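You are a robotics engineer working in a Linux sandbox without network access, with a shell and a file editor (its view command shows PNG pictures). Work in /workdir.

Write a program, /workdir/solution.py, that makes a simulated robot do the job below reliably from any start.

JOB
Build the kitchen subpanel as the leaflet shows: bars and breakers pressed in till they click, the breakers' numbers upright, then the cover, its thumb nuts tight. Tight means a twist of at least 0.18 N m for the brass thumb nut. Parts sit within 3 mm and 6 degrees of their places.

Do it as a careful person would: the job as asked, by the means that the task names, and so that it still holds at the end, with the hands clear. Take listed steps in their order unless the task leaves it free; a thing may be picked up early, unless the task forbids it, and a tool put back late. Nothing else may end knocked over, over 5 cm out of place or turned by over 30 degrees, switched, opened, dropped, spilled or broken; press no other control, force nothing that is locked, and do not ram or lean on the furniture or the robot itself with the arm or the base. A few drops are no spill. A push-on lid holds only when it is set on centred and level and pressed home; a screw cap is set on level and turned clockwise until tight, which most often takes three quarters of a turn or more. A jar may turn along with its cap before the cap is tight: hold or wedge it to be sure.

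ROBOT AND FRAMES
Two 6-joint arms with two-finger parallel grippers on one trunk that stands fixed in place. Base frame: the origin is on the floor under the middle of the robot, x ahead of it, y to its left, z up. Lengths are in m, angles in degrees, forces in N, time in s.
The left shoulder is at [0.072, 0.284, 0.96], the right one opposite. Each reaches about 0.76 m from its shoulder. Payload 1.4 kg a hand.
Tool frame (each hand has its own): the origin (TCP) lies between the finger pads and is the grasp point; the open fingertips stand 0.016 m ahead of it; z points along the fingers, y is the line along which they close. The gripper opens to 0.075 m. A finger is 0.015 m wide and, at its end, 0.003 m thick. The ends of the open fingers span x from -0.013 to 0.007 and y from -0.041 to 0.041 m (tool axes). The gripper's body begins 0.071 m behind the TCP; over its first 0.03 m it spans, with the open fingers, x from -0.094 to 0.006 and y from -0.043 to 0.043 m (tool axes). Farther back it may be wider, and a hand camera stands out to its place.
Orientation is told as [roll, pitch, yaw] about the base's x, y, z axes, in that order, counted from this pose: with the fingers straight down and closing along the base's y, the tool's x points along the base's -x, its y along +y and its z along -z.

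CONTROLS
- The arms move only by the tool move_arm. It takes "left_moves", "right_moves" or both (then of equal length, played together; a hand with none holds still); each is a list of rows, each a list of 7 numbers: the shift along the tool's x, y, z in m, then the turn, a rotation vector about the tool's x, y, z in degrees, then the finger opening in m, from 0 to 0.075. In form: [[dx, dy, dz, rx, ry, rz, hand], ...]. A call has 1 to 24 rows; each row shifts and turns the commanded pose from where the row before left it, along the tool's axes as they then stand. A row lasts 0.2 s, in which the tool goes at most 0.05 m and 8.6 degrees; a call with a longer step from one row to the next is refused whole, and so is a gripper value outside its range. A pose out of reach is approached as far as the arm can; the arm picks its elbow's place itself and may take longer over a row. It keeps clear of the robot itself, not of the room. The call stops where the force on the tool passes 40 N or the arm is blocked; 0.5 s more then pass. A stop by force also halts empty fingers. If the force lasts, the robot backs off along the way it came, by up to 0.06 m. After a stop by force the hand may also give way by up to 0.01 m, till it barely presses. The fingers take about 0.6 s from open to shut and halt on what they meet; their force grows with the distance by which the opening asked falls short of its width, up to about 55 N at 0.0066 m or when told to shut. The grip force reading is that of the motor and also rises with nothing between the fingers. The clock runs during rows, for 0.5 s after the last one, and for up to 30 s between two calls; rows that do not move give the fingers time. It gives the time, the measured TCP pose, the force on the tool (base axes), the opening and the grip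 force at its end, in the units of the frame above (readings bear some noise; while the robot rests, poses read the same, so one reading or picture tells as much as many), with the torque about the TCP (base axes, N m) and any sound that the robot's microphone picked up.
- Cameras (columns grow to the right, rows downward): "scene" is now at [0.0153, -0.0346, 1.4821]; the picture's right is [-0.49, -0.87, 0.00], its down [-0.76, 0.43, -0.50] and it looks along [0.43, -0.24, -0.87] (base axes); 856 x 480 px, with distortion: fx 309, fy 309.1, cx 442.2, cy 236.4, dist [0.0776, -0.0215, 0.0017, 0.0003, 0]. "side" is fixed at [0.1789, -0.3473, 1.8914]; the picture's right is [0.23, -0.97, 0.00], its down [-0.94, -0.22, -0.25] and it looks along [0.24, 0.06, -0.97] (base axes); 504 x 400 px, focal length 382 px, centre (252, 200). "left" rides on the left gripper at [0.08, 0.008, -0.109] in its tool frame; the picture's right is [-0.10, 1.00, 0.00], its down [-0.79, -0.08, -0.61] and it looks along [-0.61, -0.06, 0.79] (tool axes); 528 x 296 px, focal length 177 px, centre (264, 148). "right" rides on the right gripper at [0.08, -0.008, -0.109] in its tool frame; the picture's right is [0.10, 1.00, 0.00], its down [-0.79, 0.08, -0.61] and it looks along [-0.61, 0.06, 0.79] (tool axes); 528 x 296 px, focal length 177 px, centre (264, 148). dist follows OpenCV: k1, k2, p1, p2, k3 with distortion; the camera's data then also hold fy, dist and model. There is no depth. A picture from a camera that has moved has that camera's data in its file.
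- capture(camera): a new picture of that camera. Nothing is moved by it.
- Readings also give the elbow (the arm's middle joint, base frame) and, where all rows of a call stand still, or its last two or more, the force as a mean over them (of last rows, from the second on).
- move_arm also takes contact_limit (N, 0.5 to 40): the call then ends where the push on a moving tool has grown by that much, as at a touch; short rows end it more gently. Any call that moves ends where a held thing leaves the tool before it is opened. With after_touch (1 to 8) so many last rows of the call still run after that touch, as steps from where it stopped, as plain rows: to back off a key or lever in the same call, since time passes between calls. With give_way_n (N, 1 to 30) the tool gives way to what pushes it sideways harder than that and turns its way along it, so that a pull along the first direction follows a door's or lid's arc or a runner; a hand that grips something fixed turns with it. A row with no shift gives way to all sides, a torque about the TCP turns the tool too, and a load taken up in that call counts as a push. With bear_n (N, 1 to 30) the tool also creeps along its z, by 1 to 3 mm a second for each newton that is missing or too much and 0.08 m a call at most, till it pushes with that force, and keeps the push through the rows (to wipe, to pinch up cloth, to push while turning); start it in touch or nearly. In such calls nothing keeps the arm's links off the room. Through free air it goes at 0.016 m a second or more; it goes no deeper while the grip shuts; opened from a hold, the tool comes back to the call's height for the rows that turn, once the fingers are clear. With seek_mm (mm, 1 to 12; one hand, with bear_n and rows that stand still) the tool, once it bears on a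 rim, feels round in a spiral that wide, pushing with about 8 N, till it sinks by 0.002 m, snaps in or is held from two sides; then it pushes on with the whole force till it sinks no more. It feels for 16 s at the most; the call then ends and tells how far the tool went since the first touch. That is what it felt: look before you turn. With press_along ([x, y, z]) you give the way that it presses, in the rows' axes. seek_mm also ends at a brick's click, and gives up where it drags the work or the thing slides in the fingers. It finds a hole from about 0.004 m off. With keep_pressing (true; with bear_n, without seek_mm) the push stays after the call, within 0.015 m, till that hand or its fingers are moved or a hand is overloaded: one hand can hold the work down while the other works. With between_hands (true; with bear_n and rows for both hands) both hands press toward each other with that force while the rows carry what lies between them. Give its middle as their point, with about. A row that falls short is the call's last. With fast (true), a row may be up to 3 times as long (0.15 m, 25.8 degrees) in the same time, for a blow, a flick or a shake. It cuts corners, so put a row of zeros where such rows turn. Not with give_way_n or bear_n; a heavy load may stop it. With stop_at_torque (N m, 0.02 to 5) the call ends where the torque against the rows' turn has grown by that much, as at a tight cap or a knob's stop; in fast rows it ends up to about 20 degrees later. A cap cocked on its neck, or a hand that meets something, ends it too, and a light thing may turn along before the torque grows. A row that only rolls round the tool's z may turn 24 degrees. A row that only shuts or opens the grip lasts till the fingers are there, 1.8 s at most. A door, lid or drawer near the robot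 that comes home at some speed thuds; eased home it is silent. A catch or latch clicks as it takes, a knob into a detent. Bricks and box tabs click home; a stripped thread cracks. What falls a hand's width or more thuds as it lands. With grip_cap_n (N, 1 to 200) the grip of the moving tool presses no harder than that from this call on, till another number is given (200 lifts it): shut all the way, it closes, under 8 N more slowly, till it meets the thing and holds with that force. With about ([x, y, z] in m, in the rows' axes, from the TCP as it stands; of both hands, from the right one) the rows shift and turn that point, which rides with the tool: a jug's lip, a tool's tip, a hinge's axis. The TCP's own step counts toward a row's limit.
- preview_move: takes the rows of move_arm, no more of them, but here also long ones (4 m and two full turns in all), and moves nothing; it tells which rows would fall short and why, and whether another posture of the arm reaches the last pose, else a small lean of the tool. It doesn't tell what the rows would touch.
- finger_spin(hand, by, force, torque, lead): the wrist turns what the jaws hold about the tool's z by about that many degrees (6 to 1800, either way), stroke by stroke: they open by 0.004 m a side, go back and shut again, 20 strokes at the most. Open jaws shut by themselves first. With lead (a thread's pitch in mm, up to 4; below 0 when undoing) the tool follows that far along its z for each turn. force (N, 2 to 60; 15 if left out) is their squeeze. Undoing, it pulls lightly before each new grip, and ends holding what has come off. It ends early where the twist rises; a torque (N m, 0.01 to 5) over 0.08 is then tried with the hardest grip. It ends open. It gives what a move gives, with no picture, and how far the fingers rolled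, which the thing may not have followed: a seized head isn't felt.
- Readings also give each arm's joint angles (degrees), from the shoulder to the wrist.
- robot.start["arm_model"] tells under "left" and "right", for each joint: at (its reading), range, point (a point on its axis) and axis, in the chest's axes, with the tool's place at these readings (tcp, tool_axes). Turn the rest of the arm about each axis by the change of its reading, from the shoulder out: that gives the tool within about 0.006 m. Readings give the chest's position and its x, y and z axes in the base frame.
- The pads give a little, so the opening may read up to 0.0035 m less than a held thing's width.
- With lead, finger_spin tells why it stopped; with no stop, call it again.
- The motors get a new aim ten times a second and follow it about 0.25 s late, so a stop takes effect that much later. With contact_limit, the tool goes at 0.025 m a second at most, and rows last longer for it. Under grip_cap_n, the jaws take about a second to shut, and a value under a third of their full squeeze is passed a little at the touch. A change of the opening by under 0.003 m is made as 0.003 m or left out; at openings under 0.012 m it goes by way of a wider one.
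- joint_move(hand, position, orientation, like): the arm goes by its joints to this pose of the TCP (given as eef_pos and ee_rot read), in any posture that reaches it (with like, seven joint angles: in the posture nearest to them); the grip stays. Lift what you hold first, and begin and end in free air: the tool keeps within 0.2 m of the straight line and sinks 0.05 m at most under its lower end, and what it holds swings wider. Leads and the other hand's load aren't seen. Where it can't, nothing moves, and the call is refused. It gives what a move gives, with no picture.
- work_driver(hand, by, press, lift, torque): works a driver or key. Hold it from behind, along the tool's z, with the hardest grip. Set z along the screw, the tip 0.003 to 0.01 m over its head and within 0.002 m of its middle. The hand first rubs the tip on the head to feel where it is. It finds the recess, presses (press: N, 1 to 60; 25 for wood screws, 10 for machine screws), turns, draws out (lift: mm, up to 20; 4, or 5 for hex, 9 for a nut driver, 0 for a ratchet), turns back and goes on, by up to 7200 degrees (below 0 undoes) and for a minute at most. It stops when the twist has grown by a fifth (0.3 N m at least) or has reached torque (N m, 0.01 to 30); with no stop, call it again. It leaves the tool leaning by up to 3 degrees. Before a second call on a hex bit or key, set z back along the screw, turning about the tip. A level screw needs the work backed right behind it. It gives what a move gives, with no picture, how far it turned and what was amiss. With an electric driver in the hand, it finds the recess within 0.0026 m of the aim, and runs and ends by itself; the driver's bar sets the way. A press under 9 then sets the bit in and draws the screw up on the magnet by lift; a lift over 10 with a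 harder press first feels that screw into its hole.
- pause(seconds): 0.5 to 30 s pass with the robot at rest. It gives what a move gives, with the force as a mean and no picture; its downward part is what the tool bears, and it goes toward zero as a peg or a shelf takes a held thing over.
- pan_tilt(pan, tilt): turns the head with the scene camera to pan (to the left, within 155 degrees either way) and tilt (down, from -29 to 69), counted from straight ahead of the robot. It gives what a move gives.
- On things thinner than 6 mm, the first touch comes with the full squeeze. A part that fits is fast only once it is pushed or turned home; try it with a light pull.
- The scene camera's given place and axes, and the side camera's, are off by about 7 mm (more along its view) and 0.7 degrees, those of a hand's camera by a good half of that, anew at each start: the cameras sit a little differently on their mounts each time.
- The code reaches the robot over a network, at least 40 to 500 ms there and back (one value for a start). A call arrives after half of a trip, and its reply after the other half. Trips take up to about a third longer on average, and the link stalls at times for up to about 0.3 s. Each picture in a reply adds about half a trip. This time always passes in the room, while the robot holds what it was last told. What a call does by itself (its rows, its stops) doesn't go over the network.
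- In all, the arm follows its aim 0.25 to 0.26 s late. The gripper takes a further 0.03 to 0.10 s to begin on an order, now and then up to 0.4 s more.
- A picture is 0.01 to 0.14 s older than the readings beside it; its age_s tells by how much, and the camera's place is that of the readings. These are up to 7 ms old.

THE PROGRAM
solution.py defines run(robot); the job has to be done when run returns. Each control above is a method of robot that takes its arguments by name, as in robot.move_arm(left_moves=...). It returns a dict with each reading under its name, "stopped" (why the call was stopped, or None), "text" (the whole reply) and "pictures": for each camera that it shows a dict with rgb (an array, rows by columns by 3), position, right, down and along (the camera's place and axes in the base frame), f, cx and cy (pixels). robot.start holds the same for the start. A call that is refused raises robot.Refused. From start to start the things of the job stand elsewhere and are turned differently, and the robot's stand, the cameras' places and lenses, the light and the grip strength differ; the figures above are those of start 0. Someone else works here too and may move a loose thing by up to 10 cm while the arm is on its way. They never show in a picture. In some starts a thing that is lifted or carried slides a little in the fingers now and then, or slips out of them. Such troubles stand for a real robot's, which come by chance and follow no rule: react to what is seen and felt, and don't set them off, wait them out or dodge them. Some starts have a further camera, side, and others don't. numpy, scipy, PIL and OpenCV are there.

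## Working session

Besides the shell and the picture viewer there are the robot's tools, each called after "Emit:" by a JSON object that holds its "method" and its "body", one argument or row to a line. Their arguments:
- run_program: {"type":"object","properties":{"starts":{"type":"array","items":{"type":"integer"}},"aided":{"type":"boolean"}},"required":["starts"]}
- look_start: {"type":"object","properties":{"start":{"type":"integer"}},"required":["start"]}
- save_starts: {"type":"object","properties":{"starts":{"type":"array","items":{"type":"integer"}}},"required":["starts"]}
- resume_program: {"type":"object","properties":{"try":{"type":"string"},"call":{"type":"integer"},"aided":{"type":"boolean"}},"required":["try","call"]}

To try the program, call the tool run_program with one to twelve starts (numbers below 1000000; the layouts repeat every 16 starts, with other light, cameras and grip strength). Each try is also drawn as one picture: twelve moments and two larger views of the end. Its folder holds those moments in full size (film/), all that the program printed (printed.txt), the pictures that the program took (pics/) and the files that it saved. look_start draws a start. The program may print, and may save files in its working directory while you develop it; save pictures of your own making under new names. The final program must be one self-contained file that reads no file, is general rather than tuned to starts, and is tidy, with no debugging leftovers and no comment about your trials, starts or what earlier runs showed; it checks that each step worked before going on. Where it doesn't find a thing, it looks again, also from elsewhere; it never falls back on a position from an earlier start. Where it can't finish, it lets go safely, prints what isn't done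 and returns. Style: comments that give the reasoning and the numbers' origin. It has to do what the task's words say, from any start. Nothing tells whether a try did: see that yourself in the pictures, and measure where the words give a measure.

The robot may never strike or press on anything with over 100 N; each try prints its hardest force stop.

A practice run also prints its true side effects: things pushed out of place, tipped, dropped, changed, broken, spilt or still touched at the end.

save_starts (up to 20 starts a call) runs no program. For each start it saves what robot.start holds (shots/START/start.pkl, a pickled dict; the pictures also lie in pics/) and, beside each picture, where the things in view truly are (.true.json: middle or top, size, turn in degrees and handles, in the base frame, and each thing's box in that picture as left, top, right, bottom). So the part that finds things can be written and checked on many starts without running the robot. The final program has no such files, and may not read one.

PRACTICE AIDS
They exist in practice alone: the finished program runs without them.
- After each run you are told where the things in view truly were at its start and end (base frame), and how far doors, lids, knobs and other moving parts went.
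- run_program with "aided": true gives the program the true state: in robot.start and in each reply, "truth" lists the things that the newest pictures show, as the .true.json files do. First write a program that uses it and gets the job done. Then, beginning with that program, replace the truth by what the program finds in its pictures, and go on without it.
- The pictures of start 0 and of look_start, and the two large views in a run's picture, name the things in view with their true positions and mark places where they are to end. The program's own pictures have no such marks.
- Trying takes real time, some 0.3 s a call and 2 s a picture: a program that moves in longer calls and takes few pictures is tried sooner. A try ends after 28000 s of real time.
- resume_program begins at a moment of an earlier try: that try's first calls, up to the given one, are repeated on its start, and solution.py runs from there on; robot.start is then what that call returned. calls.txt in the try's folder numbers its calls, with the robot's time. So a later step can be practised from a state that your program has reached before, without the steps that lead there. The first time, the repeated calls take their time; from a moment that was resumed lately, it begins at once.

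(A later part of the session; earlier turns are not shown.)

```bash
cd /workdir && sed -n 1,380p src/work.py
```

```text
from plan import *


def widest(cell, thing, tools, width, most=0.02):
    """The widest opening, up to most beyond the thing's width, at which the gripper keeps clear at these poses."""
    openings = np.minimum(width + np.arange(most, 0.005, -0.002), 0.075)
    gaps = [hand_gap(np.array(tools), opening, cell.solids(thing)[1:]).min() for opening in openings]
    return openings[np.argmax(np.minimum(gaps, 0.004) + 0.3 * openings)]


def approach(cell, thing, T, width, opening):
    """The pose just clear of a thing from which the gripper has the most room on its way to the grasp T."""
    ways = np.array([mix * np.array([0, 0, 1]) - (1 - mix) * T[:3, 2] for mix in (1, 0.67, 0.33, 0)])
    ways = pose(ways[:, None] / np.linalg.norm(ways, axis=1)[:, None, None] * np.arange(0.004, 0.041, 0.004)[:, None]) @ T
    way = max(ways, key=lambda tools: np.minimum(hand_gap(tools, opening, cell.solids()[1:]), 0.008).sum())
    clear = hand_gap(way, max(width - 0.008, 0), [(thing.kind.blocks, thing.T)]) > 0.006
    return way[max(clear.argmax(), 2) if clear.any() else -1]


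def look_closely(cell, arm, thing):
    """Brings the map of a thing and its neighbours, and the tool's place among them, up to date.

    If the thing isn't there, it is looked for elsewhere, and the answer is False."""
    cam = arm.picture()
    snap(cell, ("close", cell.things.index(thing)))  #dev
    located = cell.locate(arm, cam)
    if weigh_poses(cell, arm, cam, thing, [thing.T])[1][0] < 400:
        # It is hidden from here: the hand looks from above, and comes back.
        joints = arm.joints()
        note("hidden")  #dev
        look_again(cell, arm, thing, thing.middle)
        cell.travel(arm, joints)
        cell.locate(arm, arm.picture())
        return thing.T is not None
    if not examine(cell, arm, cam, thing) and not examine(cell, arm, cam, thing, 0.13):
        cell.phantoms.append((thing.name, thing.middle))
        look_again(cell, arm, thing, thing.middle)
        return False
    if thing.resting:
        # That the thing rests on the bench tells the camera's height and tilt, also where the box is out of sight.
        shapes, things = cell.scene(cam, arm)
        k = things.index(thing)
        fit = Fit(cam, shapes, [k, 0] if located else [k], [k], diagonal(loose(0.002, 0.3), planar(thing.T, 0.003, rad(2))), BENCH, False)
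        thing.T = fit.things[k][1]
        arm.believe(cam.T)
        note("close", "located" if located else "", cell.last_locate[0], "%.2f" % cell.last_locate[1], fmt(cell.last_locate[2][:3]), fmt(fit.x[:3] * 1e3))  #dev
    for other in cell.things:
        if other is not thing and other.T is not None and not other.home and np.linalg.norm(other.middle - thing.middle) < 0.13:
            old = other.T
            fit = cell.refit(arm, cam, other, 0.003, 3)
            if fit.share.max() < 0.45:
                other.T = old
                # A neighbour in good view that doesn't match may lie another way, and so be in the fingers' way.
                if fit.count > 100 and other.name != "cover":
                    examine(cell, arm, cam, other, 0.03)
    return True


def moved(A, B):
    """Whether two poses differ by more than a plan's slack."""
    return np.linalg.norm((A - B)[:3, 3]) > 0.015 or np.linalg.norm((A - B)[:3, :3]) > 0.3


def take(cell, arm, thing, g):
    """Picks a thing up with its grasp number g. Returns False if a look shows that the plan no longer holds."""
    G, width, planned = thing.kind.tools[g], thing.kind.widths[g], thing.T
    arm.grip(widest(cell, thing, [planned @ G], width))
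    cell.travel(arm, arm.solve(lookout(planned @ G))[0])
    if not look_closely(cell, arm, thing):
        thing.blame(g, 1.0)
        return False
    thing.T = min(thing.T @ thing.kind.turns, key=lambda T: np.linalg.norm(T - planned))
    T = thing.T @ G
    opening = widest(cell, thing, [T], width)
    if moved(T, planned @ G) or not np.isfinite(strain(*arm.solve(T), 0.5)) or hand_gap(T[None], opening, cell.solids(thing)[1:])[0] < 0:
        note("replan", fmt(six(inv(planned) @ thing.T)), strain(*arm.solve(T), 0.5))  #dev
        thing.blame(g, 0.2)
        return False
    arm.grip(opening)
    hover = approach(cell, thing, T, width, opening)
    arm.line(hover, speed=0.06)
    arm.settle(hover, 0.0018, PAD, tries=3)
    arm.line(T, speed=0.04)
    if arm.settle(T, 0.0018, PAD, 0.8) < 0.005:
        arm.grip(0)
    note("gripped", fmt(six(inv(T) @ arm.tool())), "w %.1f of %.1f, open %.0f" % (arm.width * 1e3, width * 1e3, opening * 1e3), fmt((hover - T)[:3, 3] * 1e3, 0))  #dev
    # The pads give by up to 3.5 mm.
    if not -0.005 < arm.width - width < 0.002:
        arm.grip(opening)
        arm.line(hover, lookout(T))
        thing.lead = 0.0
        raise Setback("the fingers missed")
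    # The pads have turned and pushed the thing's faces into line with their own.
    off = inv(T) @ arm.tool()
    cell.held, cell.origin, arm.load = thing, thing.T if thing.resting else None, arm.width
    cell.grasp = cell.anchor = G @ pose(off[:3, 3] * (1, 0, 1), rot(1, logm(off[:3, :3])[1]))
    cell.down, cell.slid = -T[2, :3], False
    arm.line(up(arm.tool(), 0.03))
    return True


def drag(cell, thing, after, start, end):
    """Draws a thing over the bench with the shut fingertips on its top, from start to end, towards the pose after."""
    planned = thing.T
    cost, arm, tools, tip = drag_hand(cell, np.linspace(start, end, 3), cell.solids(thing))
    note("drag", thing.name, "%.1f" % cost, arm.hand, fmt(start[:2] * 1e3, 0), fmt((end - start)[:2] * 1e3, 0))  #dev
    arm.grip(0)
    cell.travel(arm, arm.solve(lookout(tools[0]))[0])
    if not look_closely(cell, arm, thing):
        return
    thing.T = min(thing.T @ thing.kind.turns, key=lambda T: np.linalg.norm(T - planned))
    if moved(thing.T, planned):
        return
    shift = pose(apply(thing.T @ inv(planned), start) - start)
    tools, thing.pulled = shift @ tools, thing.pulled + 1
    # Pads grip a little better than the bench does, so a push of a few times its weight takes the thing along.
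    force = {"ground bar": 7, "green breaker": 5}.get(thing.name, 3) + min(thing.pulled, 4)
    way = (end - start) / np.linalg.norm(end - start)
    arm.settle(arm.over(tools[0], 0.008, tip), 0.002, tip, turn=0.01)
    arm.push((0, 0, -force), tip, arm.lower(tools[0], tip))
    arm.line(*tools[1:], speed=0.04, touch=True, bend=arm.bend(force * (0.5 * way - (0, 0, 1)), tip))
    thing.T = shift @ after
    arm.relax()
    arm.line(up(arm.tool(), 0.02), lookout(arm.tool()))
    cam = arm.picture()
    cell.locate(arm, cam)
    if not examine(cell, arm, cam, thing, 0.05):
        look_again(cell, arm, thing, (start + end) / 2)


def watch(cell, arm, T):
    """Looks at the held thing and the box. Returns the thing's shift and turn from pose T, and whether it showed."""
    cam = arm.picture()
    snap(cell, "watch")  #dev
    share = refit_held(cell, arm, cam)
    cell.locate(arm, cam)
    miss = offset(T, arm.tool() @ inv(cell.grasp))
    note("watch", mmd(miss), "held %.2f" % share, fmt(six(inv(cell.anchor) @ cell.grasp)), "slid" * cell.slid, cell.last_locate[0], "%.2f" % cell.last_locate[1], truly(cell, cell.held, arm.tool() @ inv(cell.grasp)))  #dev
    cell.scene(cam, arm); show(cell, cam, [cell.held.T], cell.held)  #dev
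    return miss, share > 0.1


def align(cell, arm, T, height, within, turn=0.03, tries=5):
    """Brings the held thing to where it will sink by this height to pose T, by pictures of it and of the box."""
    for k in range(tries + 1):
        hover = arm.over(T @ cell.grasp, height, cell.foot)
        if k and arm.settle(hover, within, cell.foot, turn=turn, tries=0) < within:
            return
        if k < tries:
            arm.settle(hover, 0.7 * within, cell.foot, turn=turn)
            if not watch(cell, arm, hover @ inv(cell.grasp))[1]:
                raise Setback("the camera doesn't see what the hand holds")


def carry(cell, arm, poses, fees, entry, height):
    """Takes the held thing to about this height over that of the poses which suits the grasp best, and returns the pose."""
    there, solids = None, cell.solids()
    for _ in range(4):
        tools = poses @ cell.grasp
        cost = fees + strain(*arm.solve(tools), 0.5)
        if entry is not None:
            cost += strain(*arm.solve(entry @ tools), 0.3) / 2 + squint(tools, solids)
        some = np.isfinite(cost)
        if some.any():
            cost[some] += tightness([arm], tools[some], np.full(some.sum(), arm.width), solids, SWING * (entry is None))[0]
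        if not np.isfinite(cost.min()):
            break
        if there is not None and cost[there] < cost.min() + 1.5:
            return poses[there]
        there = cost.argmin()
        note("carry to", there, "%.1f" % cost[there])  #dev
        goal = arm.solve(up(tools[there], height) if entry is None else arm.over(tools[there], height, cell.foot))[0]
        cell.travel(arm, goal, detour(cell, arm, goal))
        watch(cell, arm, poses[there])
    raise Setback("the grasp doesn't suit the place")


def touch_down(cell, arm, T, force):
    """Lowers the held thing to pose T and lets it bear with a force. Returns its shift and turn from T."""
    joints = arm.lower(T @ cell.grasp, cell.foot)
    pre = offset(T, arm.tool() @ inv(cell.grasp))  #dev
    arm.push((0, 0, -force), cell.foot, joints)
    mid = offset(T, arm.tool() @ inv(cell.grasp))  #dev
    arm.relax()
    note("down", mmd(pre), mmd(mid), mmd(offset(T, arm.tool() @ inv(cell.grasp))))  #dev
    return offset(T, arm.tool() @ inv(cell.grasp))


def let_go(cell, arm, T):
    """Opens the fingers on the held thing, which comes to rest at T, and draws the hand away."""
    thing, tool, width = cell.held, arm.tool(), arm.width + 0.001
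    opening = widest(cell, thing, [tool], width, 0.014)
    cell.held, thing.T = None, T
    arm.grip(opening)
    arm.line(approach(cell, thing, tool, width, opening), lookout(tool), speed=0.06)


def put_down(cell, arm, T):
    """Sets the held thing on the bench: at pose T, or elsewhere if there is none or the way it is held doesn't allow that."""
    thing = cell.held
    stops, tolls = stops_for(cell, thing)
    # Held so that it can't be set on any face, it is let go with its lowest corner, or the fingers', just over the bench.
    tools = pose(stops[::7, None, :3, 3], rot(2, rad([-60, 0, 60])) @ rot(1, rad(-30)) @ DOWN).reshape(-1, 4, 4)
    balls = cell.balls(arm)
    tools[:, 2, 3] += BENCH + 0.002 - (apply(tools, balls[:, :3])[..., 2] - balls[:, 3]).min(1)
    if T is not None:
        stops, tolls = np.concatenate([[T], stops]), np.r_[0, 4 + tolls + np.linalg.norm(stops - T, axis=(1, 2))]
    stops, tolls = np.concatenate([stops, tools @ inv(cell.grasp)]), np.r_[tolls, np.full(len(tools), 30)]
    for _ in range(3):
        T = carry(cell, arm, stops, tolls, None, 0.03)
        arm.settle(arm.over(T @ cell.grasp, 0.012, cell.foot), 0.003, cell.foot, turn=0.06)
        miss = touch_down(cell, arm, T, 2.0)
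        if miss[2] < 0.012:
            break
        # Something is in the way there.
        tolls = tolls + 20 * (np.linalg.norm((stops - T)[:, :3, 3], axis=1) < 0.06)
    let_go(cell, arm, pose(miss[:3] * (1, 1, 0)) @ T)
    if not thing.resting:
        look_again(cell, arm, thing, thing.middle)


def sweep(cell, arm, rake, thing):
    """Pushes a thing that the fingers can't reach with the part that they hold, and puts that back."""
    for stage in ("over", "down"):
        options = rakings(cell, thing, rake, cell.grasp[None], [arm])
        if not options:
            raise Setback("the grasp doesn't suit the stroke")
        way = options[0][3]
        note("rake", stage, "%.1f" % options[0][0], fmt(apply(inv(cell.box), thing.middle) * 1e3, 0), fmt((way[-1] - way[0])[:2, 3] * 1e3, 0))  #dev
        cell.travel(arm, arm.solve(up(way[0] @ cell.grasp, 0.05 if stage == "over" else 0.025))[0])
        watch(cell, arm, way[0])
    tools, tip = way @ cell.grasp, apply(inv(cell.grasp), rake.kind.outline[(rake.kind.outline @ way[0, 2, :3]).argmin()])
    arm.settle(arm.over(tools[0], 0.016, tip), 0.002, tip, turn=0.02)
    arm.lower(tools[0], tip)
    note("rake down", mmd(offset(tools[0], arm.tool(), tip)))  #dev
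    for T in tools[2::2]:
        arm.line(T, speed=0.05)
        note("raked", mmd(offset(T, arm.tool(), tip)))  #dev
    thing.T = pose((way[-1] - way[0])[:3, 3]) @ thing.T
    arm.line(up(arm.tool(), 0.03))
    watch(cell, arm, way[-1])
    try:
        put_down(cell, arm, cell.origin)
    finally:
        thing.T, thing.strayed = None, True
    look_again(cell, arm, thing, way[-3, :3, 3])


def fingertips(cell, thing, S):
    """The arm, opening, tool pose and point between the fingertips that press hardest on a part in its seat S.

    The tips stand side by side along the box, and the hand leans about that line, so both bear and the part can't tip.
    The wrist sets the limit, so the push should slant away from the arm: from the part's near side, astride a toggle."""
    if "bar" in thing.name:
        half, spots = 0.007, [(-0.002, y, 0.024, 0.008) for y in (0, 0.005, -0.005, 0.01, -0.01)]
    else:
        half, spots = 0.0195, [(x, 0, NOSE / 1000, 0.012) for x in (0.001, 0.004, 0.007)]
        spots += [(x, 0, NOSE / 1000, thing.kind.size[1] - 0.007) for x in (-0.005, -0.011)]
    yaws, leans, points = (v.ravel() for v in np.mgrid[-30:31:5, -70:31:2, :len(spots)])
    R, spots, openings = S[:3, :3] @ rot(2, rad(yaws)) @ rot(1, rad(leans)) @ DOWN, np.array(spots)[points, :3], np.array(spots)[points, 3]
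    low = FINGERS[((R @ FINGERS[:, :3].T)[:, 2] - FINGERS[:, 3]).argmin(1)]
    tips = low[:, :3] * (1, 0, 1) - low[:, 3:4] * R[:, 2]
    tools, ways, options = pose(apply(S, spots) - (R @ tips[..., None])[..., 0], R), -spots / spots[:, 2:] @ S[:3, :3].T, []
    # A slanting push loses some of its force to the seat's walls; both tips have to stand on the part's top.
    fees = crowding(hand_gap(up(tools, 0.004), openings, cell.solids()) + 0.001) + 3 * np.linalg.norm(ways[:, :2], axis=1)
    fees[np.abs(spots[:, 0]) + (openings / 2 + 0.001) * np.abs(np.sin(rad(yaws))) > half - 0.002] = np.inf
    for arm in cell.arms:
        joints, spare = arm.solve(tools)
        bends = np.abs(ways[:, None] @ jacobian(arm.hand, joints, tips)[:, :3] / STIFFNESS)[:, 0]
        cost = strain(joints, spare) + 500 * bends.max(1) + 100 * bends.sum(1) + 200 * bends[:, 4:].sum(1) + np.where(spare > 0.011, 0, 9)
        options += zip(cost + fees, [arm] * len(R), openings, tools, tips)
    note("fingertip cost %.1f" % min(o[0] for o in options), fmt(spots[np.argmin([o[0] for o in options]) % len(R)] * 1e3, 0), yaws[np.argmin([o[0] for o in options]) % len(R)])  #dev
    cost, *best = min(options, key=lambda option: option[0])
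    if not np.isfinite(cost):
        raise Setback("no room to press it")
    return best


def force_home(cell, arm, thing, S, tip, joints):
    """Presses harder and harder from these joint readings, till one more latch holds. Returns whether that came about.

    The push has to aim at the middle of the part's foot. Its line is uncertain, so its aim sweeps across that."""
    latched, way = cell.robot.latched, S[:3, 3] - apply(arm.tool(), tip)
    outward, along = np.array([np.cos(joints[0]), np.sin(joints[0]), 0]), S[:3, thing.kind.size[:2].argmax()]
    across = np.cross(along, (0, 0, min(thing.kind.size.min() / 4, 0.0055)))
    sweep = np.array([(0, 0), (0, 1), (0, -1), (1, -1), (1, 1), (0, 0)]) @ (0.005 * np.sign(along @ outward) * along, across)
    for share, wide in ((0.5, 1), (0.8, 1), (1, 1), (1, 1.5)):
        # The joints' friction turns the push outward by about 4 degrees.
        ways = (way + wide * sweep) / -way[2] - 0.07 * outward
        # At 11.5 degrees of bend in a joint the arm stops as blocked, and at 40 N by force.
        most = ways * np.minimum(rad(10.3) / np.abs(arm.bend(ways, tip)).max(1, keepdims=True), 30)
        with contextlib.suppress(Stopped):
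            arm.push([*share * most, 0.2 * most[0]], tip, joints, 0.07)
        slid = (apply(arm.tool(), tip) - S[:3, 3] + way)[:2]
        note("press", "%.1f" % (share * -most[0, 2]), fmt(way * 1e3, 0), fmt(slid * 1e3), fmt(share * -most[:5, 2], 0), arm.reply["stopped"], "snap" * (cell.robot.latched > latched))  #dev
        if cell.robot.latched > latched or np.linalg.norm(slid) > 0.01:
            break
    return cell.robot.latched > latched


def press(cell, thing, S):
    """Presses a part into its seat S with the fingertips on its top. Returns whether it has clicked."""
    thing.T = S
    arm, opening, T, tip = fingertips(cell, thing, S)
    arm.grip(opening)
    cell.travel(arm, arm.solve(arm.over(T, 0.025, tip))[0])
    cam = arm.picture()
    snap(cell, ("press", cell.things.index(thing)))  #dev
    cell.locate(arm, cam)
    claim(cell, cam, thing)
    # A bar that stands on its pocket's rim looks much like one in it, since its screws repeat every 10 mm.
    starts = [S @ pose((0, y, abs(y) / 4)) for y in (0, 0.007, -0.007)] if "bar" in thing.name else lookalikes(thing, [S], cam)
    for shift, turn in ((0.002, 2), (0.005, 4)):
        poses, merits, borne = judge(cell, arm, cam, thing, starts, shift, turn)
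        best = merits.argmax()
        note("seated", fmt(six(inv(S) @ poses[best])), *[fmt(v, 2) for v in cell.last_judge[::2]], borne[best], arm.hand, "lean %.0f" % np.degrees(np.arccos(-T[2, 2])), truly(cell, thing, poses[best]))  #dev
        if borne[best]:
            break
    show(cell, cam, [poses[best]], thing)  #dev
    thing.T = poses[best] if borne[best] else None
    if thing.T is None or not on_seat(thing, S, 2.5):
        return False
    # A hard landing may have been enough.
    if cell.robot.latched > len(cell.clicked):
        return True
    along, start = S[:3, thing.kind.size[:2].argmax()], pose(offset(S, thing.T, apply(inv(S) @ T, tip))[:3]) @ T
    miss = offset(S, thing.T)[:3] @ along - LOOKS_FARTHER * ("breaker" in thing.name)
    arm.settle(arm.over(start, 0.011, tip), 0.0012, tip, turn=0.01)
    joints = arm.lower(start, tip)
    arm.push((0, 0, -4), tip, joints)
    # Tips that stop high have landed on the toggle.
    before, ready = arm.tool(), offset(start, arm.tool(), tip)[2] < 0.004
    note("landed", mmd(offset(start, arm.tool(), tip)))  #dev
    if ready and abs(miss) > 0.0028:
        # A part that far off may stand on the funnel's rim, and would shoot away: it is first drawn along under a light push.
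        arm.push(-4.5 * np.sign(miss) * along - (0, 0, 6), tip, joints)
        arm.push((0, 0, -4), tip, joints)
        note("drawn %.1f" % (offset(before, arm.tool(), tip)[:3] @ along * 1e3))  #dev
        if abs(offset(before, arm.tool(), tip)[:3] @ along) > 0.002:
            thing.T, ready = S, False
    clicked = ready and force_home(cell, arm, thing, S, tip, joints)
    arm.relax()
    arm.line(up(arm.tool(), 0.025))
    return clicked


def fit_bar(cell, arm, thing, S):
    goal = carry(cell, arm, *goals_for(cell, thing.name, S), 0.025)
    # Tilted, it is drawn against the pocket's near wall, or its far edge would fall on the funnel.
    tilted = goal[2, 2] < 0.999
    bearing = (0, 0, -3.5) - 2 * tilted * S[:3, 0]
    for _ in range(3):
        align(cell, arm, goal, 0.012, 0.0015, thing.kind.size[1] / 2.4, 3)
        joints, ends = arm.lower(goal @ cell.grasp, cell.foot), []
        # The bar is worked to and fro along its length. In the pocket it then moves only by what the arm gives.
        for forces in ((0, 4), (-4,), (4,), (0,)):
            arm.push(bearing + np.outer(forces, S[:3, 1]), cell.foot, joints, 0.04)
            ends.append(apply(arm.tool(), cell.foot) @ S[:3, 1])
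        arm.relax()
        note("worked", fmt((np.array(ends) - S[:3, 3] @ S[:3, 1]) * 1e3))  #dev
        # The pocket's funnel takes each end of the bar from 3.2 mm off.
        miss = watch(cell, arm, goal)[0]
        across = abs(miss[0] - 0.001 * tilted) + abs(miss[5]) * thing.kind.size[1] / 2
        if ends[2] - ends[1] < 0.0085 and abs(ends[2] - ends[0]) < 0.0035 and across < 0.0035 and np.abs(miss[1:3]).max() < 0.007:
            return let_go(cell, arm, S)
        arm.line(arm.over(goal @ cell.grasp, 0.014, cell.foot))
    raise Setback("the bar doesn't find its pocket")


def slip_between(cell, arm, S, side):
    """Two neighbours leave a breaker 0.8 mm a side. So it goes in rolled: low edge first, then sliding down one of them."""
    low, toward = apply(inv(cell.grasp), (0, side * 0.0123, 0)), side * S[:3, 1]
    for _ in range(4):
        start = rolled(S, side, 0.004, 7, 0.004)
        align(cell, arm, start, 0.017, 0.0015, 0.04, 3)
        arm.lower(start @ cell.grasp, low)
        note("edge down", fmt(six(inv(start) @ arm.tool() @ inv(cell.grasp))))  #dev
        if offset(start @ cell.grasp, arm.tool(), low)[2] < 0.0035:
            arm.line(rolled(S, side, 0.006, 7) @ cell.grasp, speed=0.01, touch=True, bend=arm.bend(2 * toward - (0, 0, 0.5), low))
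            note("edge across", fmt(six(inv(rolled(S, side, 0.006, 7)) @ arm.tool() @ inv(cell.grasp))))  #dev
```

```bash
cd /workdir && sed -n 381,760p src/work.py
```

```text
            arm.line(*[rolled(S, side, *step) @ cell.grasp for step in ((0.009, 2.5), (0.02, 2), (0.028, 1))], speed=0.02, touch=True,
                     bend=arm.bend(toward - (0, 0, 1), low))
            note("between", mmd(offset(rolled(S, side, 0.028, 1), arm.tool() @ inv(cell.grasp))))  #dev
            if offset(rolled(S, side, 0.028, 1) @ cell.grasp, arm.tool(), low)[2] < 0.007:
                return
        arm.line(arm.over(start @ cell.grasp, 0.02, low), speed=0.05)
    raise Setback("the breaker doesn't get between its neighbours")


def fit_breaker(cell, arm, thing, S):
    sides, seen = neighbours(cell, S, thing.kind.size[1]), S @ pose((LOOKS_FARTHER, 0, 0))
    carry(cell, arm, *goals_for(cell, thing.name, S), 0.06 if sides else 0.03)
    if len(sides) == 2:
        slip_between(cell, arm, seen, sides[0])
        watch(cell, arm, seen)
    elif sides:
        beside = seen @ pose((0, -0.007 * sides[0], 0.025)) @ cell.grasp
        arm.line(up(beside, 0.047))
        arm.settle(up(beside, 0.047), 0.003, cell.foot, tries=2)
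        arm.line(beside, speed=0.05)
    # Over a neighbour the fingers can't go all the way down: from there the breaker slides.
    solids = cell.solids()
    height = next((h for h in np.arange(0, 0.03, 0.001) if hand_gap(up(seen, h)[None] @ cell.grasp, arm.width + 0.008, solids)[0] > 0.001), 0.03)
    # Two neighbours guide it sideways, and would be levered out if it were moved against them.
    end, free = up(seen, height), np.array([1, 0, 1, 0, 1, 0]) if len(sides) == 2 else np.ones(6)
    for k in range(4):
        if len(sides) == 2:
            arm.slide([up(end, h) @ cell.grasp for h in (0.02,) * bool(k) + (0.014, 0.008, 0.004, 0)], cell.foot, free)
        else:
            align(cell, arm, end, 0.008 if sides else 0.022, 0.0013, 0.02, 3)
            if height > 0.004:
                arm.lower(end @ cell.grasp, cell.foot)
            else:
                touch_down(cell, arm, end, 2.0)
        # The tray's funnel takes the breaker from 3.2 mm off, less what the picture is out by.
        miss = watch(cell, arm, end)[0] * free
        if abs(miss[0]) < 0.002 + 0.0005 * k and abs(miss[1]) < 0.003 and miss[2] < 0.005:
            arm.relax()
            return let_go(cell, arm, S)
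    raise Setback("the breaker doesn't find its place")


def fit_cover(cell, arm, thing, S):
    carry(cell, arm, *goals_for(cell, thing.name, S), 0.045)
    top, angles = up(S, (STUD_TIP - RIM) / 1000), np.arange(0, 4.1 * np.pi, np.pi / 6)
    for _ in range(4):
        align(cell, arm, top, 0.01, 0.0012, 0.12, 4)
        note("aligned", mmd(offset(top, arm.tool() @ inv(cell.grasp))))  #dev
        for radius in (0, 0.002, 0.004):
            if radius:
                # It rests on a stud's tip: it feels round under a light push, till the hole comes by.
                spiral = np.c_[np.cos(angles), np.sin(angles), 0 * angles] * np.linspace(radius - 0.002, radius, len(angles))[:, None]
                arm.line(*pose(spiral) @ up(top, -0.003) @ cell.grasp, speed=0.012, touch=True, bend=arm.bend((0, 0, -1), cell.foot))
                note("spiral", radius, mmd(offset(top, arm.tool() @ inv(cell.grasp))))  #dev
            elif touch_down(cell, arm, up(top, -0.004), 1.0)[2] > 0.0045:
                continue
            if offset(top, arm.tool() @ inv(cell.grasp))[2] < -0.0015:
                arm.line(S @ cell.grasp, speed=0.02, touch=True, bend=arm.bend((0, 0, -1), cell.foot))
                if watch(cell, arm, S)[0][2] < 0.0045:
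                    return let_go(cell, arm, S)
        arm.line(up(arm.tool(), 0.008), arm.over(top @ cell.grasp, 0.015, cell.foot), speed=0.04)
        watch(cell, arm, top)
    raise Setback("the cover doesn't find its studs")


def check_cover(cell, thing, S):
    """Looks from both sides whether the cover lies on the box's rim."""
    misses = []
    for arm, y in zip(cell.arms, (0.1, -0.1)):
        for cam in hand_view(cell, arm, (-0.03, y, 0.06), (-0.2, y, 0.2)):
            thing.T = S
            if cell.locate(arm, cam) and cell.refit(arm, cam, thing, 0.002, 1, 2).share.max() > 0.4:
                misses.append(np.linalg.norm(offset(S, thing.T, (-0.03, y, 0))[:3]))
            note("cover", fmt(six(inv(S) @ thing.T)), fmt(cell.last_locate[3:], 2), misses, truly(cell, thing, thing.T))  #dev
            show(cell, cam, [thing.T], thing)  #dev
    thing.T = S if np.mean(misses or 1) < 0.003 else None
    return thing.T is not None


def best_stroke(cell, thing, S):
    """The arm and the tool poses of the longest clockwise stroke round a stud, the hand leaning about its closing axis."""
    grasps = thing.kind.tools[thing.kind.tools[:, 1, 1] > 0]
    tools = up(S, 0.002) @ pose(R=rot(2, -rad(np.arange(0, 360, 5)))) @ grasps[:, None]
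    flat, solids, options = tools.reshape(-1, 4, 4), cell.solids(thing), []
    gap = np.minimum(hand_gap(flat, 0.026, solids), hand_gap(flat, 0.044, solids))
    for arm in cell.arms:
        joints, spare = arm.solve(flat)
        cost = np.where((gap > 0.003) & (spare > 0.008), strain(joints, spare, 1.5), np.inf).reshape(len(grasps), -1)
        for row, way in zip(np.tile(cost, 2), np.tile(tools, (1, 2, 1, 1))):
            for first in np.nonzero(np.isinf(row[:-1]) & np.isfinite(row[1:]))[0][:2] + 1:
                count = np.isinf(np.r_[row[first:], np.inf]).argmax()
                options.append((count - row[first:first + count].mean(), arm, way[first:first + count]))
    return max(options, key=lambda option: option[0], default=(0, None, None))[1:]


def nut_height(cell, arm, thing, way):
    """Goes to look at a nut from the start of its stroke. Returns how far it stands over the cover."""
    S = thing.T
    cell.travel(arm, arm.solve(lookout(way[0]))[0])
    cam = arm.picture()
    cell.locate(arm, cam)
    shapes, things = cell.scene(cam, arm)
    k = things.index(thing)
    fit = Fit(cam, shapes, [k], [k], diagonal(np.zeros((6, 0)), np.diag([0.0003, 0.0003, 0.005, 0.005, 0.005, 0])), BENCH)
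    note("nut height", fmt(fit.x[6:9] * 1e3), "%.2f" % fit.share[k], cell.last_locate[0], "%.2f" % cell.last_locate[1], truly(cell, thing, S))  #dev
    show(cell, cam, [fit.things[k][1]], thing)  #dev
    return fit.x[8]


def stroke(arm, thing, way, squeeze, twist, turning):
    """Grips a nut and turns it along the way till the twist grows by so much. Returns whether it did."""
    arm.grip(0, grip_cap_n=squeeze)
    if not 0.021 < arm.width < 0.028:
        arm.grip(0.044, grip_cap_n=200)
        thing.T, thing.turned = None, 0
        raise Setback("no nut between the fingers")
    start, tight = arm.tool(), False
    try:
        arm.follow(arm.solve(way[1:])[0], touch=True, turning=turning, stop_at_torque=twist)
    except Stopped as stop:
        tight = "torque" in str(stop)
        if not tight:
            raise
    finally:
        note("stroke", squeeze, tight, "w %.1f f %.0f" % (arm.width * 1e3, arm.reply[arm.hand + "_gripper_force"]), "tz %.2f" % arm.reply[arm.hand + "_torque"][2], fmt(six(inv(way[-1]) @ arm.tool())), arm.reply.get("heard"))  #dev
        k = np.linalg.norm(way - arm.tool(), axis=(1, 2)).argmin()
        thing.turned += 5 * k
        arm.grip(0.044, grip_cap_n=200)
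    arm.follow(arm.solve(way[k::-1])[0])
    return tight


def tighten(cell, thing, S):
    """Runs a nut down its stud and tightens it. Returns whether it is tight on the cover."""
    arm, way = best_stroke(cell, thing, S)
    if arm is None:
        return False
    arm.grip(0.044)
    thing.T = S
    before = nut_height(cell, arm, thing, way)
    arm.line(up(way[0], 0.025), up(way[0], THREAD * max(1 - thing.turned / 360 / TURNS, 0)), speed=0.06)
    most, firm, done = thing.turned + 360 * (TURNS + 3), False, False
    while not done and thing.turned < most:
        here = up(way, THREAD * max(1 - thing.turned / 360 / TURNS, 0))
        # Squeezed with 25 N the pads slip at about 0.35 N m, which spares the thread when the nut comes home at speed.
        # Then the full grip and a slow turn have to meet 0.3 N m at once: well over the 0.18 asked for.
        tight = stroke(arm, thing, here[:6], 200, 0.3, 8) if firm else stroke(arm, thing, here, 25, 0.2, 37)
        done, firm = firm and tight, tight
    note("turned", thing.turned, done)  #dev
    arm.line(up(arm.tool(), 0.025))
    # A nut that binds early stands high. The height seen is off by up to 3 mm, but by the same before and after.
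    after = nut_height(cell, arm, thing, way)
    return done and (thing.turned > 180 * TURNS or after < 0.0025 or before - after > 0.003)


def fit_nut(cell, arm, thing, S):
    """The nut takes its stud from 2.5 mm off, but along the line of sight a picture of it is out by up to 7 mm.

    So it is first set on the stud's tip with its hole well aside: the height of that touch tells the error."""
    end = carry(cell, arm, *goals_for(cell, thing.name, S), 0.03)
    depth = (STUD_TIP - RIM - 2) / 1000 - THREAD
    for side in (1, -1, 1):
        sight = (end @ cell.grasp @ arm.mount - end)[:3, 3]
        level, rise = sight * (1, 1, 0) / np.linalg.norm(sight[:2]), sight[2] / np.linalg.norm(sight)
        aside = pose(np.cross(level, (0, 0, 0.0055 * side))) @ end
        align(cell, arm, up(aside, depth), 0.012, 0.0012, 0.012, 3)
        error = touch_down(cell, arm, aside, 1.0)[2] - depth
        note("felt %.1f" % (error * 1e3), "elev %.0f" % np.degrees(np.arcsin(sight[2] / np.linalg.norm(sight))))  #dev
        # A nut that has met nothing on its way down has missed the stud, or is on it.
        for step in (0, 0.0025, -0.0025) if error > 0.002 - depth else ():
            # The touch is good to half of what the picture is, so it tells little where the sight is low.
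            aim = pose((error * rise * np.sqrt(1 - rise ** 2) / (rise ** 2 + 0.25) + step) * level + (0, 0, error)) @ end
            arm.line(up(arm.tool(), 0.006), speed=0.04)
            arm.settle(arm.over(up(aim, depth) @ cell.grasp, 0.005, cell.foot), 0.0006, cell.foot, turn=0.008, tries=5)
            snap(cell, "watch") if D.robot and arm.picture() else 0; note("aim", step, truly(cell, thing, up(end, depth)))  #dev
            if touch_down(cell, arm, aim, 1.0)[2] < depth - 0.0045:
                # It may also have slipped down beside the stud, 16 mm off.
                if np.linalg.norm(watch(cell, arm, end)[0][:2]) < 0.008:
                    return let_go(cell, arm, end)
                break
        arm.line(up(arm.tool(), 0.02), speed=0.04)
    raise Setback("the nut doesn't find its stud")


# For each sort of part: how it is brought onto its seat, and how it is made fast there.
METHODS = dict(bar=(fit_bar, press), breaker=(fit_breaker, press), cover=(fit_cover, check_cover), nut=(fit_nut, tighten))


def transfer(cell, thing, steps, finish):
    """Carries out a plan's first step. If that is also its last, the held thing goes to the function finish, if there is one."""
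    note("plan", thing.name, desc(thing, steps))  #dev
    arm, g, thing.T, goal = steps[0]
    try:
        if take(cell, arm, thing, g):
            if len(steps) > 1 or finish is None:
                put_down(cell, arm, goal)
            else:
                finish(cell, arm, thing)
    except Setback:
        thing.blame(g, 1.5)
        raise


def next_move(cell, things, goals, finish=None, spared=()):
    """The move that best helps one of the things towards the goal poses, as a function to call; None if there is none."""
    cost, steps, thing = min(((*plan(cell, t, *goals), t) for t in things), key=lambda option: option[0])
    hardship = effort(cell, thing, thing.T, cell.solids(thing)) if steps else np.inf
    note("next", thing.name, "%.1f %.1f" % (cost, hardship))  #dev
    far = [t for t in things if not steps and t.resting and apply(inv(cell.box), t.middle)[0] > 0.1]
    # A thing that is hard to grasp where it lies is first pulled to a better place, or raked there.
    for t in things if not steps else [thing] if hardship > 4 else []:
        cost, pull = plan_pull(cell, t) if t.resting and t.name != "cover" else (np.inf, None)
        note("pull", t.name, "%.1f" % cost, t.pulled)  #dev
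        if t in far and behind(cell, t) and cost + t.pulled > 7 and (raking := plan_raking(cell, t)):
            return functools.partial(transfer, cell, *raking, functools.partial(sweep, thing=t))
        if cost + t.pulled < hardship:
            return functools.partial(drag, cell, t, *pull)
    if steps:
        return functools.partial(transfer, cell, thing, steps, finish)
    # Where none of that works, it is hemmed in: that neighbour goes whose absence, with that of the nearer ones, frees it.
    for t in things if len(spared) < 2 else ():
        others = [o for o in cell.things if o.T is not None and not o.home and o is not t and o not in spared and o.name != "cover"]
        others = sorted(others, key=lambda o: np.linalg.norm(o.middle - t.middle))[:5]
        for k, other in enumerate(others):
            gone = others[:k + 1]
            if plan(cell, t, *goals, without=gone)[1] or behind(cell, t) and plan_raking(cell, t, gone) or t.resting and plan_pull(cell, t, gone)[1]:
                move = next_move(cell, [other], (*stops_for(cell, other, avoid=[(t.middle, 0.2), (other.middle, 0.1)]), None), spared=(*spared, t))
                if move:
                    return move
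    for t in far:
        if raking := plan_raking(cell, t):
            return functools.partial(transfer, cell, *raking, functools.partial(sweep, thing=t))
    return None


def choose(cell, name, S):
    """The next move for a part of this name and its seat S, or None."""
    loose = [t for t in cell.things if t.T is not None and not t.home]
    # What lies behind the box is fetched out first: that takes the room in the empty box, or a bar as a rake.
    bench, _, *fixed = cell.solids(*loose)
    built = [block("steel", 100, 150, (0, STUD_TIP + 5))], cell.box
    for t in loose:
        if t.name != name and behind(cell, t) and effort(cell, t, t.T, [bench, built, *fixed]) > 4:
            if move := next_move(cell, [t], (*stops_for(cell, t), None)):
                return move
    things = [t for t in loose if t.name == name]
    # One that is in the box already would be in another's way.
    things = [t for t in things if not t.resting] or things
    return next_move(cell, things, goals_for(cell, name, S), functools.partial(METHODS[name.split()[-1]][0], S=S)) if things else None


def recover(cell):
    """Frees the hand after a setback: what it has lost is looked for, and what it holds is put back."""
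    arm, thing, cell.arm.load = cell.arm, cell.held, 0.0
    arm.relax()
    where = arm.tool()
    arm.line(up(where, 0.04), speed=0.06)
    if thing and arm.width < 0.005:
        cell.held = None
        look_again(cell, arm, thing, where[:3, 3])
    elif thing:
        arm.load = arm.width
        put_down(cell, arm, cell.origin)


def on_seat(thing, S, slack=1.0):
    """Whether a thing stands on the seat S, or up its stud, give or take what a picture from afar leaves open."""
    miss = min((offset(S, T) for T in thing.T @ thing.kind.turns), key=lambda miss: np.linalg.norm(miss[3:]))
    return np.linalg.norm(miss / (0.005, 0.005, 0.009, 0.15, 0.15, 0.2)) < slack


def open_seats(cell):
    """The leaflet's parts that are not fitted, each with its seat."""
    return [(name, cell.box @ S) for name, S in LEAFLET if not any(t.home and np.allclose(t.T, cell.box @ S) for t in cell.things)]


def mend(cell, near):
    """A latch has let go since the work at this place began: presses the likeliest part again."""
    # The part that has just clicked is less likely than its neighbours, and so is one that has been pressed in vain.
    thing = min(cell.clicked, key=lambda t: (np.linalg.norm(t.T[:3, 3] - near) or 0.045) + 0.08 * t.pressed)
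    S, thing.pressed = thing.T, thing.pressed + 1
    note("MEND", thing.name, fmt(S[:2, 3] * 1e3, 0))  #dev
    try:
        press(cell, thing, S)
    finally:
        # One that has jumped off its seat is fitted anew; one that merely doesn't show is taken to be there still.
        thing.home = thing.T is None or on_seat(thing, S)
        thing.T = S if thing.home else thing.T


def search_anew(cell, name):
    """Forgets what is known of the loose parts of this name, and looks for them. One that doesn't show keeps its last place."""
    things = [t for t in cell.things if t.name == name and not t.home]
    known, cell.phantoms = [t.T for t in things], []
    for t in things:
        t.T, t.mishaps, t.strayed = None, 0.0, True
    survey(cell)
    for t, T in zip(things, known):
        if t.T is None and T is not None and all(o.T is None or np.linalg.norm((o.T - T)[:3, 3]) > 0.02 for o in things):
            t.T = T


def install(cell, name, S):
    """Brings a part of this name to its seat S and makes it fast, deciding anew after every move. Returns whether that worked."""
    troubled, done, vain, searches = False, False, 0, 0
    for _ in range(50):
        try:
            if troubled:
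                recover(cell)
            troubled = False
            save(cell, name)  #dev
            if done and cell.robot.latched >= len(cell.clicked):
                return True
            if done:
                mend(cell, S[:3, 3])
                continue
            things = [t for t in cell.things if t.name == name and not t.home and t.T is not None]
            thing = next((t for t in things if on_seat(t, S, 2.5)), None)
            # A part that is askew, or has been pressed thrice in vain, is set in afresh if it can be. A nut is never pulled at.
            fresh = not thing or "nut" not in name and (vain > 2 or not on_seat(thing, S))
            if move := fresh and choose(cell, name, S):
                vain = 0
                move()
            elif thing:
                vain += 1
                done = METHODS[name.split()[-1]][1](cell, thing, S)
                if done:
                    thing.T, thing.home = S, True
                    continue
                note("NOT FAST", name)  #dev
                if thing.T is None:
                    look_again(cell, cell.arm, thing, S[:3, 3])
            elif (searches := searches + 1) < 5:
                note("NO MOVE", name, len(things))  #dev
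                search_anew(cell, name)
            if searches == 5 or vain > 9:
                break
        except Setback as setback:
            note("SETBACK", name, setback)  #dev
            troubled = True
    return False


def begin(cell):
    """Finds the box, calibrates both arms on it and finds the parts. Returns whether there is a box."""
    cell.things = [Thing(name) for name in TELLTALE for part, _ in LEAFLET if part == name]
    cams = [find_box(cell)]
    if cell.box is not None:
        for arm in cell.arms:
            cams += cell.calibrate(arm)
        survey(cell, cams)
    return cell.box is not None


def stand_down(cell):
    """Puts down what a hand may still hold, and takes both hands away."""
    for step in (recover, recover, *[functools.partial(Cell.park, arm=arm) for arm in cell.arms * 2]):
        if cell.held or step is not recover:
            with contextlib.suppress(Setback):
                step(cell)


def run(robot):
    cv2.setNumThreads(1)
    cell = Cell(robot)
    try:
        # A few rounds to spare, for parts that come loose again.
        for _ in range(len(LEAFLET) + 4 if begin(cell) else 0):
            if not open_seats(cell) or not install(cell, *open_seats(cell)[0]):
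                break
    except Setback as setback:
        print("Stopped:", setback)
    stand_down(cell)
    left = [name for name, _ in (LEAFLET if cell.box is None else open_seats(cell))]
    left += ["a bar or breaker has come loose"] * (cell.robot.latched < len(cell.clicked))
    print("Not done: " + ", ".join(left) if left else "The subpanel is built.")
```

```bash
cd /workdir && cat tplan.py | head -40; cat top.py | head -40; ls data | head -50
```

```text
import sys,time,os;os.environ['OPENBLAS_NUM_THREADS']='1';sys.path[:0]=['/workdir/src']
import dev,pickle
from work import *
import work
def load(s):
    C=pickle.load(open(f'data/{s}.det','rb'))
    for a in C.arms: a.bias[:]=0;a.fix=np.eye(4)
    for t in C.things: t.mishaps=0.;t.strayed=False;t.pulled=0
    C.phantoms=[];C.arm=C.arms[0]
    return C
if __name__=='__main__':
 work.note=(lambda *a,**k:print("  ",*a)) if os.environ.get("V") else lambda *a,**k:None
 lo,hi=map(int,sys.argv[1].split(':'))
 for s in (sys.argv[2:]):
    C=load(s);t0=time.time();out=[];n=0
    for k,(name,S) in enumerate(LEAFLET[:hi]):
        S=C.box@S
        for it in range(12):
            cand=[t for t in C.things if t.name==name and not t.home and t.T is not None]
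            if not cand: break
            t=cand[0]
            if k<lo: break
            m=choose(C,name,S)
            if m is None: out.append('NONE %s %s %s'%(name,restof(t.kind,t.T),fmt(apply(inv(C.box),t.middle)[:2]*1e3,0)));break
            u=m.args[1];work.note(m.func.__name__,u.name,restof(u.kind,u.T),fmt(apply(inv(C.box),u.middle)[:2]*1e3,0),desc(u,m.args[2]) if m.func is transfer else '')
            if m.func is drag: out.append('pull %s%s'%(u.name,fmt((m.args[4]-m.args[3])[:2]*1e3,0)));u.T=m.args[2];u.pulled+=1
            elif m.args[3] is None: out.append('clear %s for %s'%(u.name,name));u.T=m.args[2][0][3];n+=1
            else: t=u;n+=len(m.args[2]);break
        if cand: t.T,t.home=S,True
    print(s,'%.0fs'%(time.time()-t0),n,out,flush=True)
import sys;sys.path[:0]=['/workdir/src','/workdir']
from work import *
K=620
def px(P): P=np.atleast_2d(P);return np.c_[(0.46-P[:,1])*K,(0.80-P[:,0])*K].round().astype(np.int32)
CO=np.indices((2,2,2)).reshape(3,-1).T
def topview(C,label='',extra=()):
    im=np.full((int(.52*K),int(1.06*K),3),235,np.uint8)
    def blocks(bl,T,col=None,fill=True):
        for b in sorted(bl,key=lambda b:apply(T,b[0]+CO*(b[1]-b[0]))[:,2].max()):
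            h=cv2.convexHull(px(apply(T,b[0]+CO*(b[1]-b[0]))))
            if fill: cv2.fillConvexPoly(im,h,col or tuple(COLOURS[b[2],0][::-1]))
            else: cv2.polylines(im,[h],True,col,1)
    blocks(FURNISHINGS,C.box,(200,215,225));blocks(BOX_SOLID,C.box)
    for b in BASE.values():
        for r in (.5,.6,.7): cv2.circle(im,tuple(px(b)[0]),int(r*K),(170,170,170),1)
    for t in C.things:
        if t.T is not None and t is not C.held: blocks(t.kind.blocks,t.T);blocks(t.kind.blocks,t.T,(0,0,0),False)
    for t,T in extra: blocks(t.kind.blocks,T,(255,0,255),False)
    cv2.putText(im,label,(5,25),0,.8,(0,0,200),2);im[-1]=0;im[:,-1]=0
    return im
if __name__=='__main__':
    from tplan import load
    from mont import mont
    cv2.imwrite('v/a.png',mont([topview(load(s),s) for s in sys.argv[1:]],3))
0.cell
0.det
1.cell
1.det
10.cell
10.det
11.cell
11.det
12.cell
12.det
13.cell
13.det
14.cell
14.det
2.cell
2.det
3.cell
3.det
4.cell
4.det
5.cell
5.det
6.cell
6.det
7.cell
7.det
8.cell
8.det
9.cell
9.det
close040_0.pk
close040_1.pk
close040_2.pk
h40_17.pk
h40_18.pk
h40_20.pk
h40_23.pk
h40_28.pk
h40_29.pk
h40_30.pk
h40_31.pk
held3.pk
held_16.pk
held_20.pk
held_23.pk
heldtruth.pk
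tin.pk
w_bar_32.pk
w_bar_33.pk
w_bar_34.pk
```

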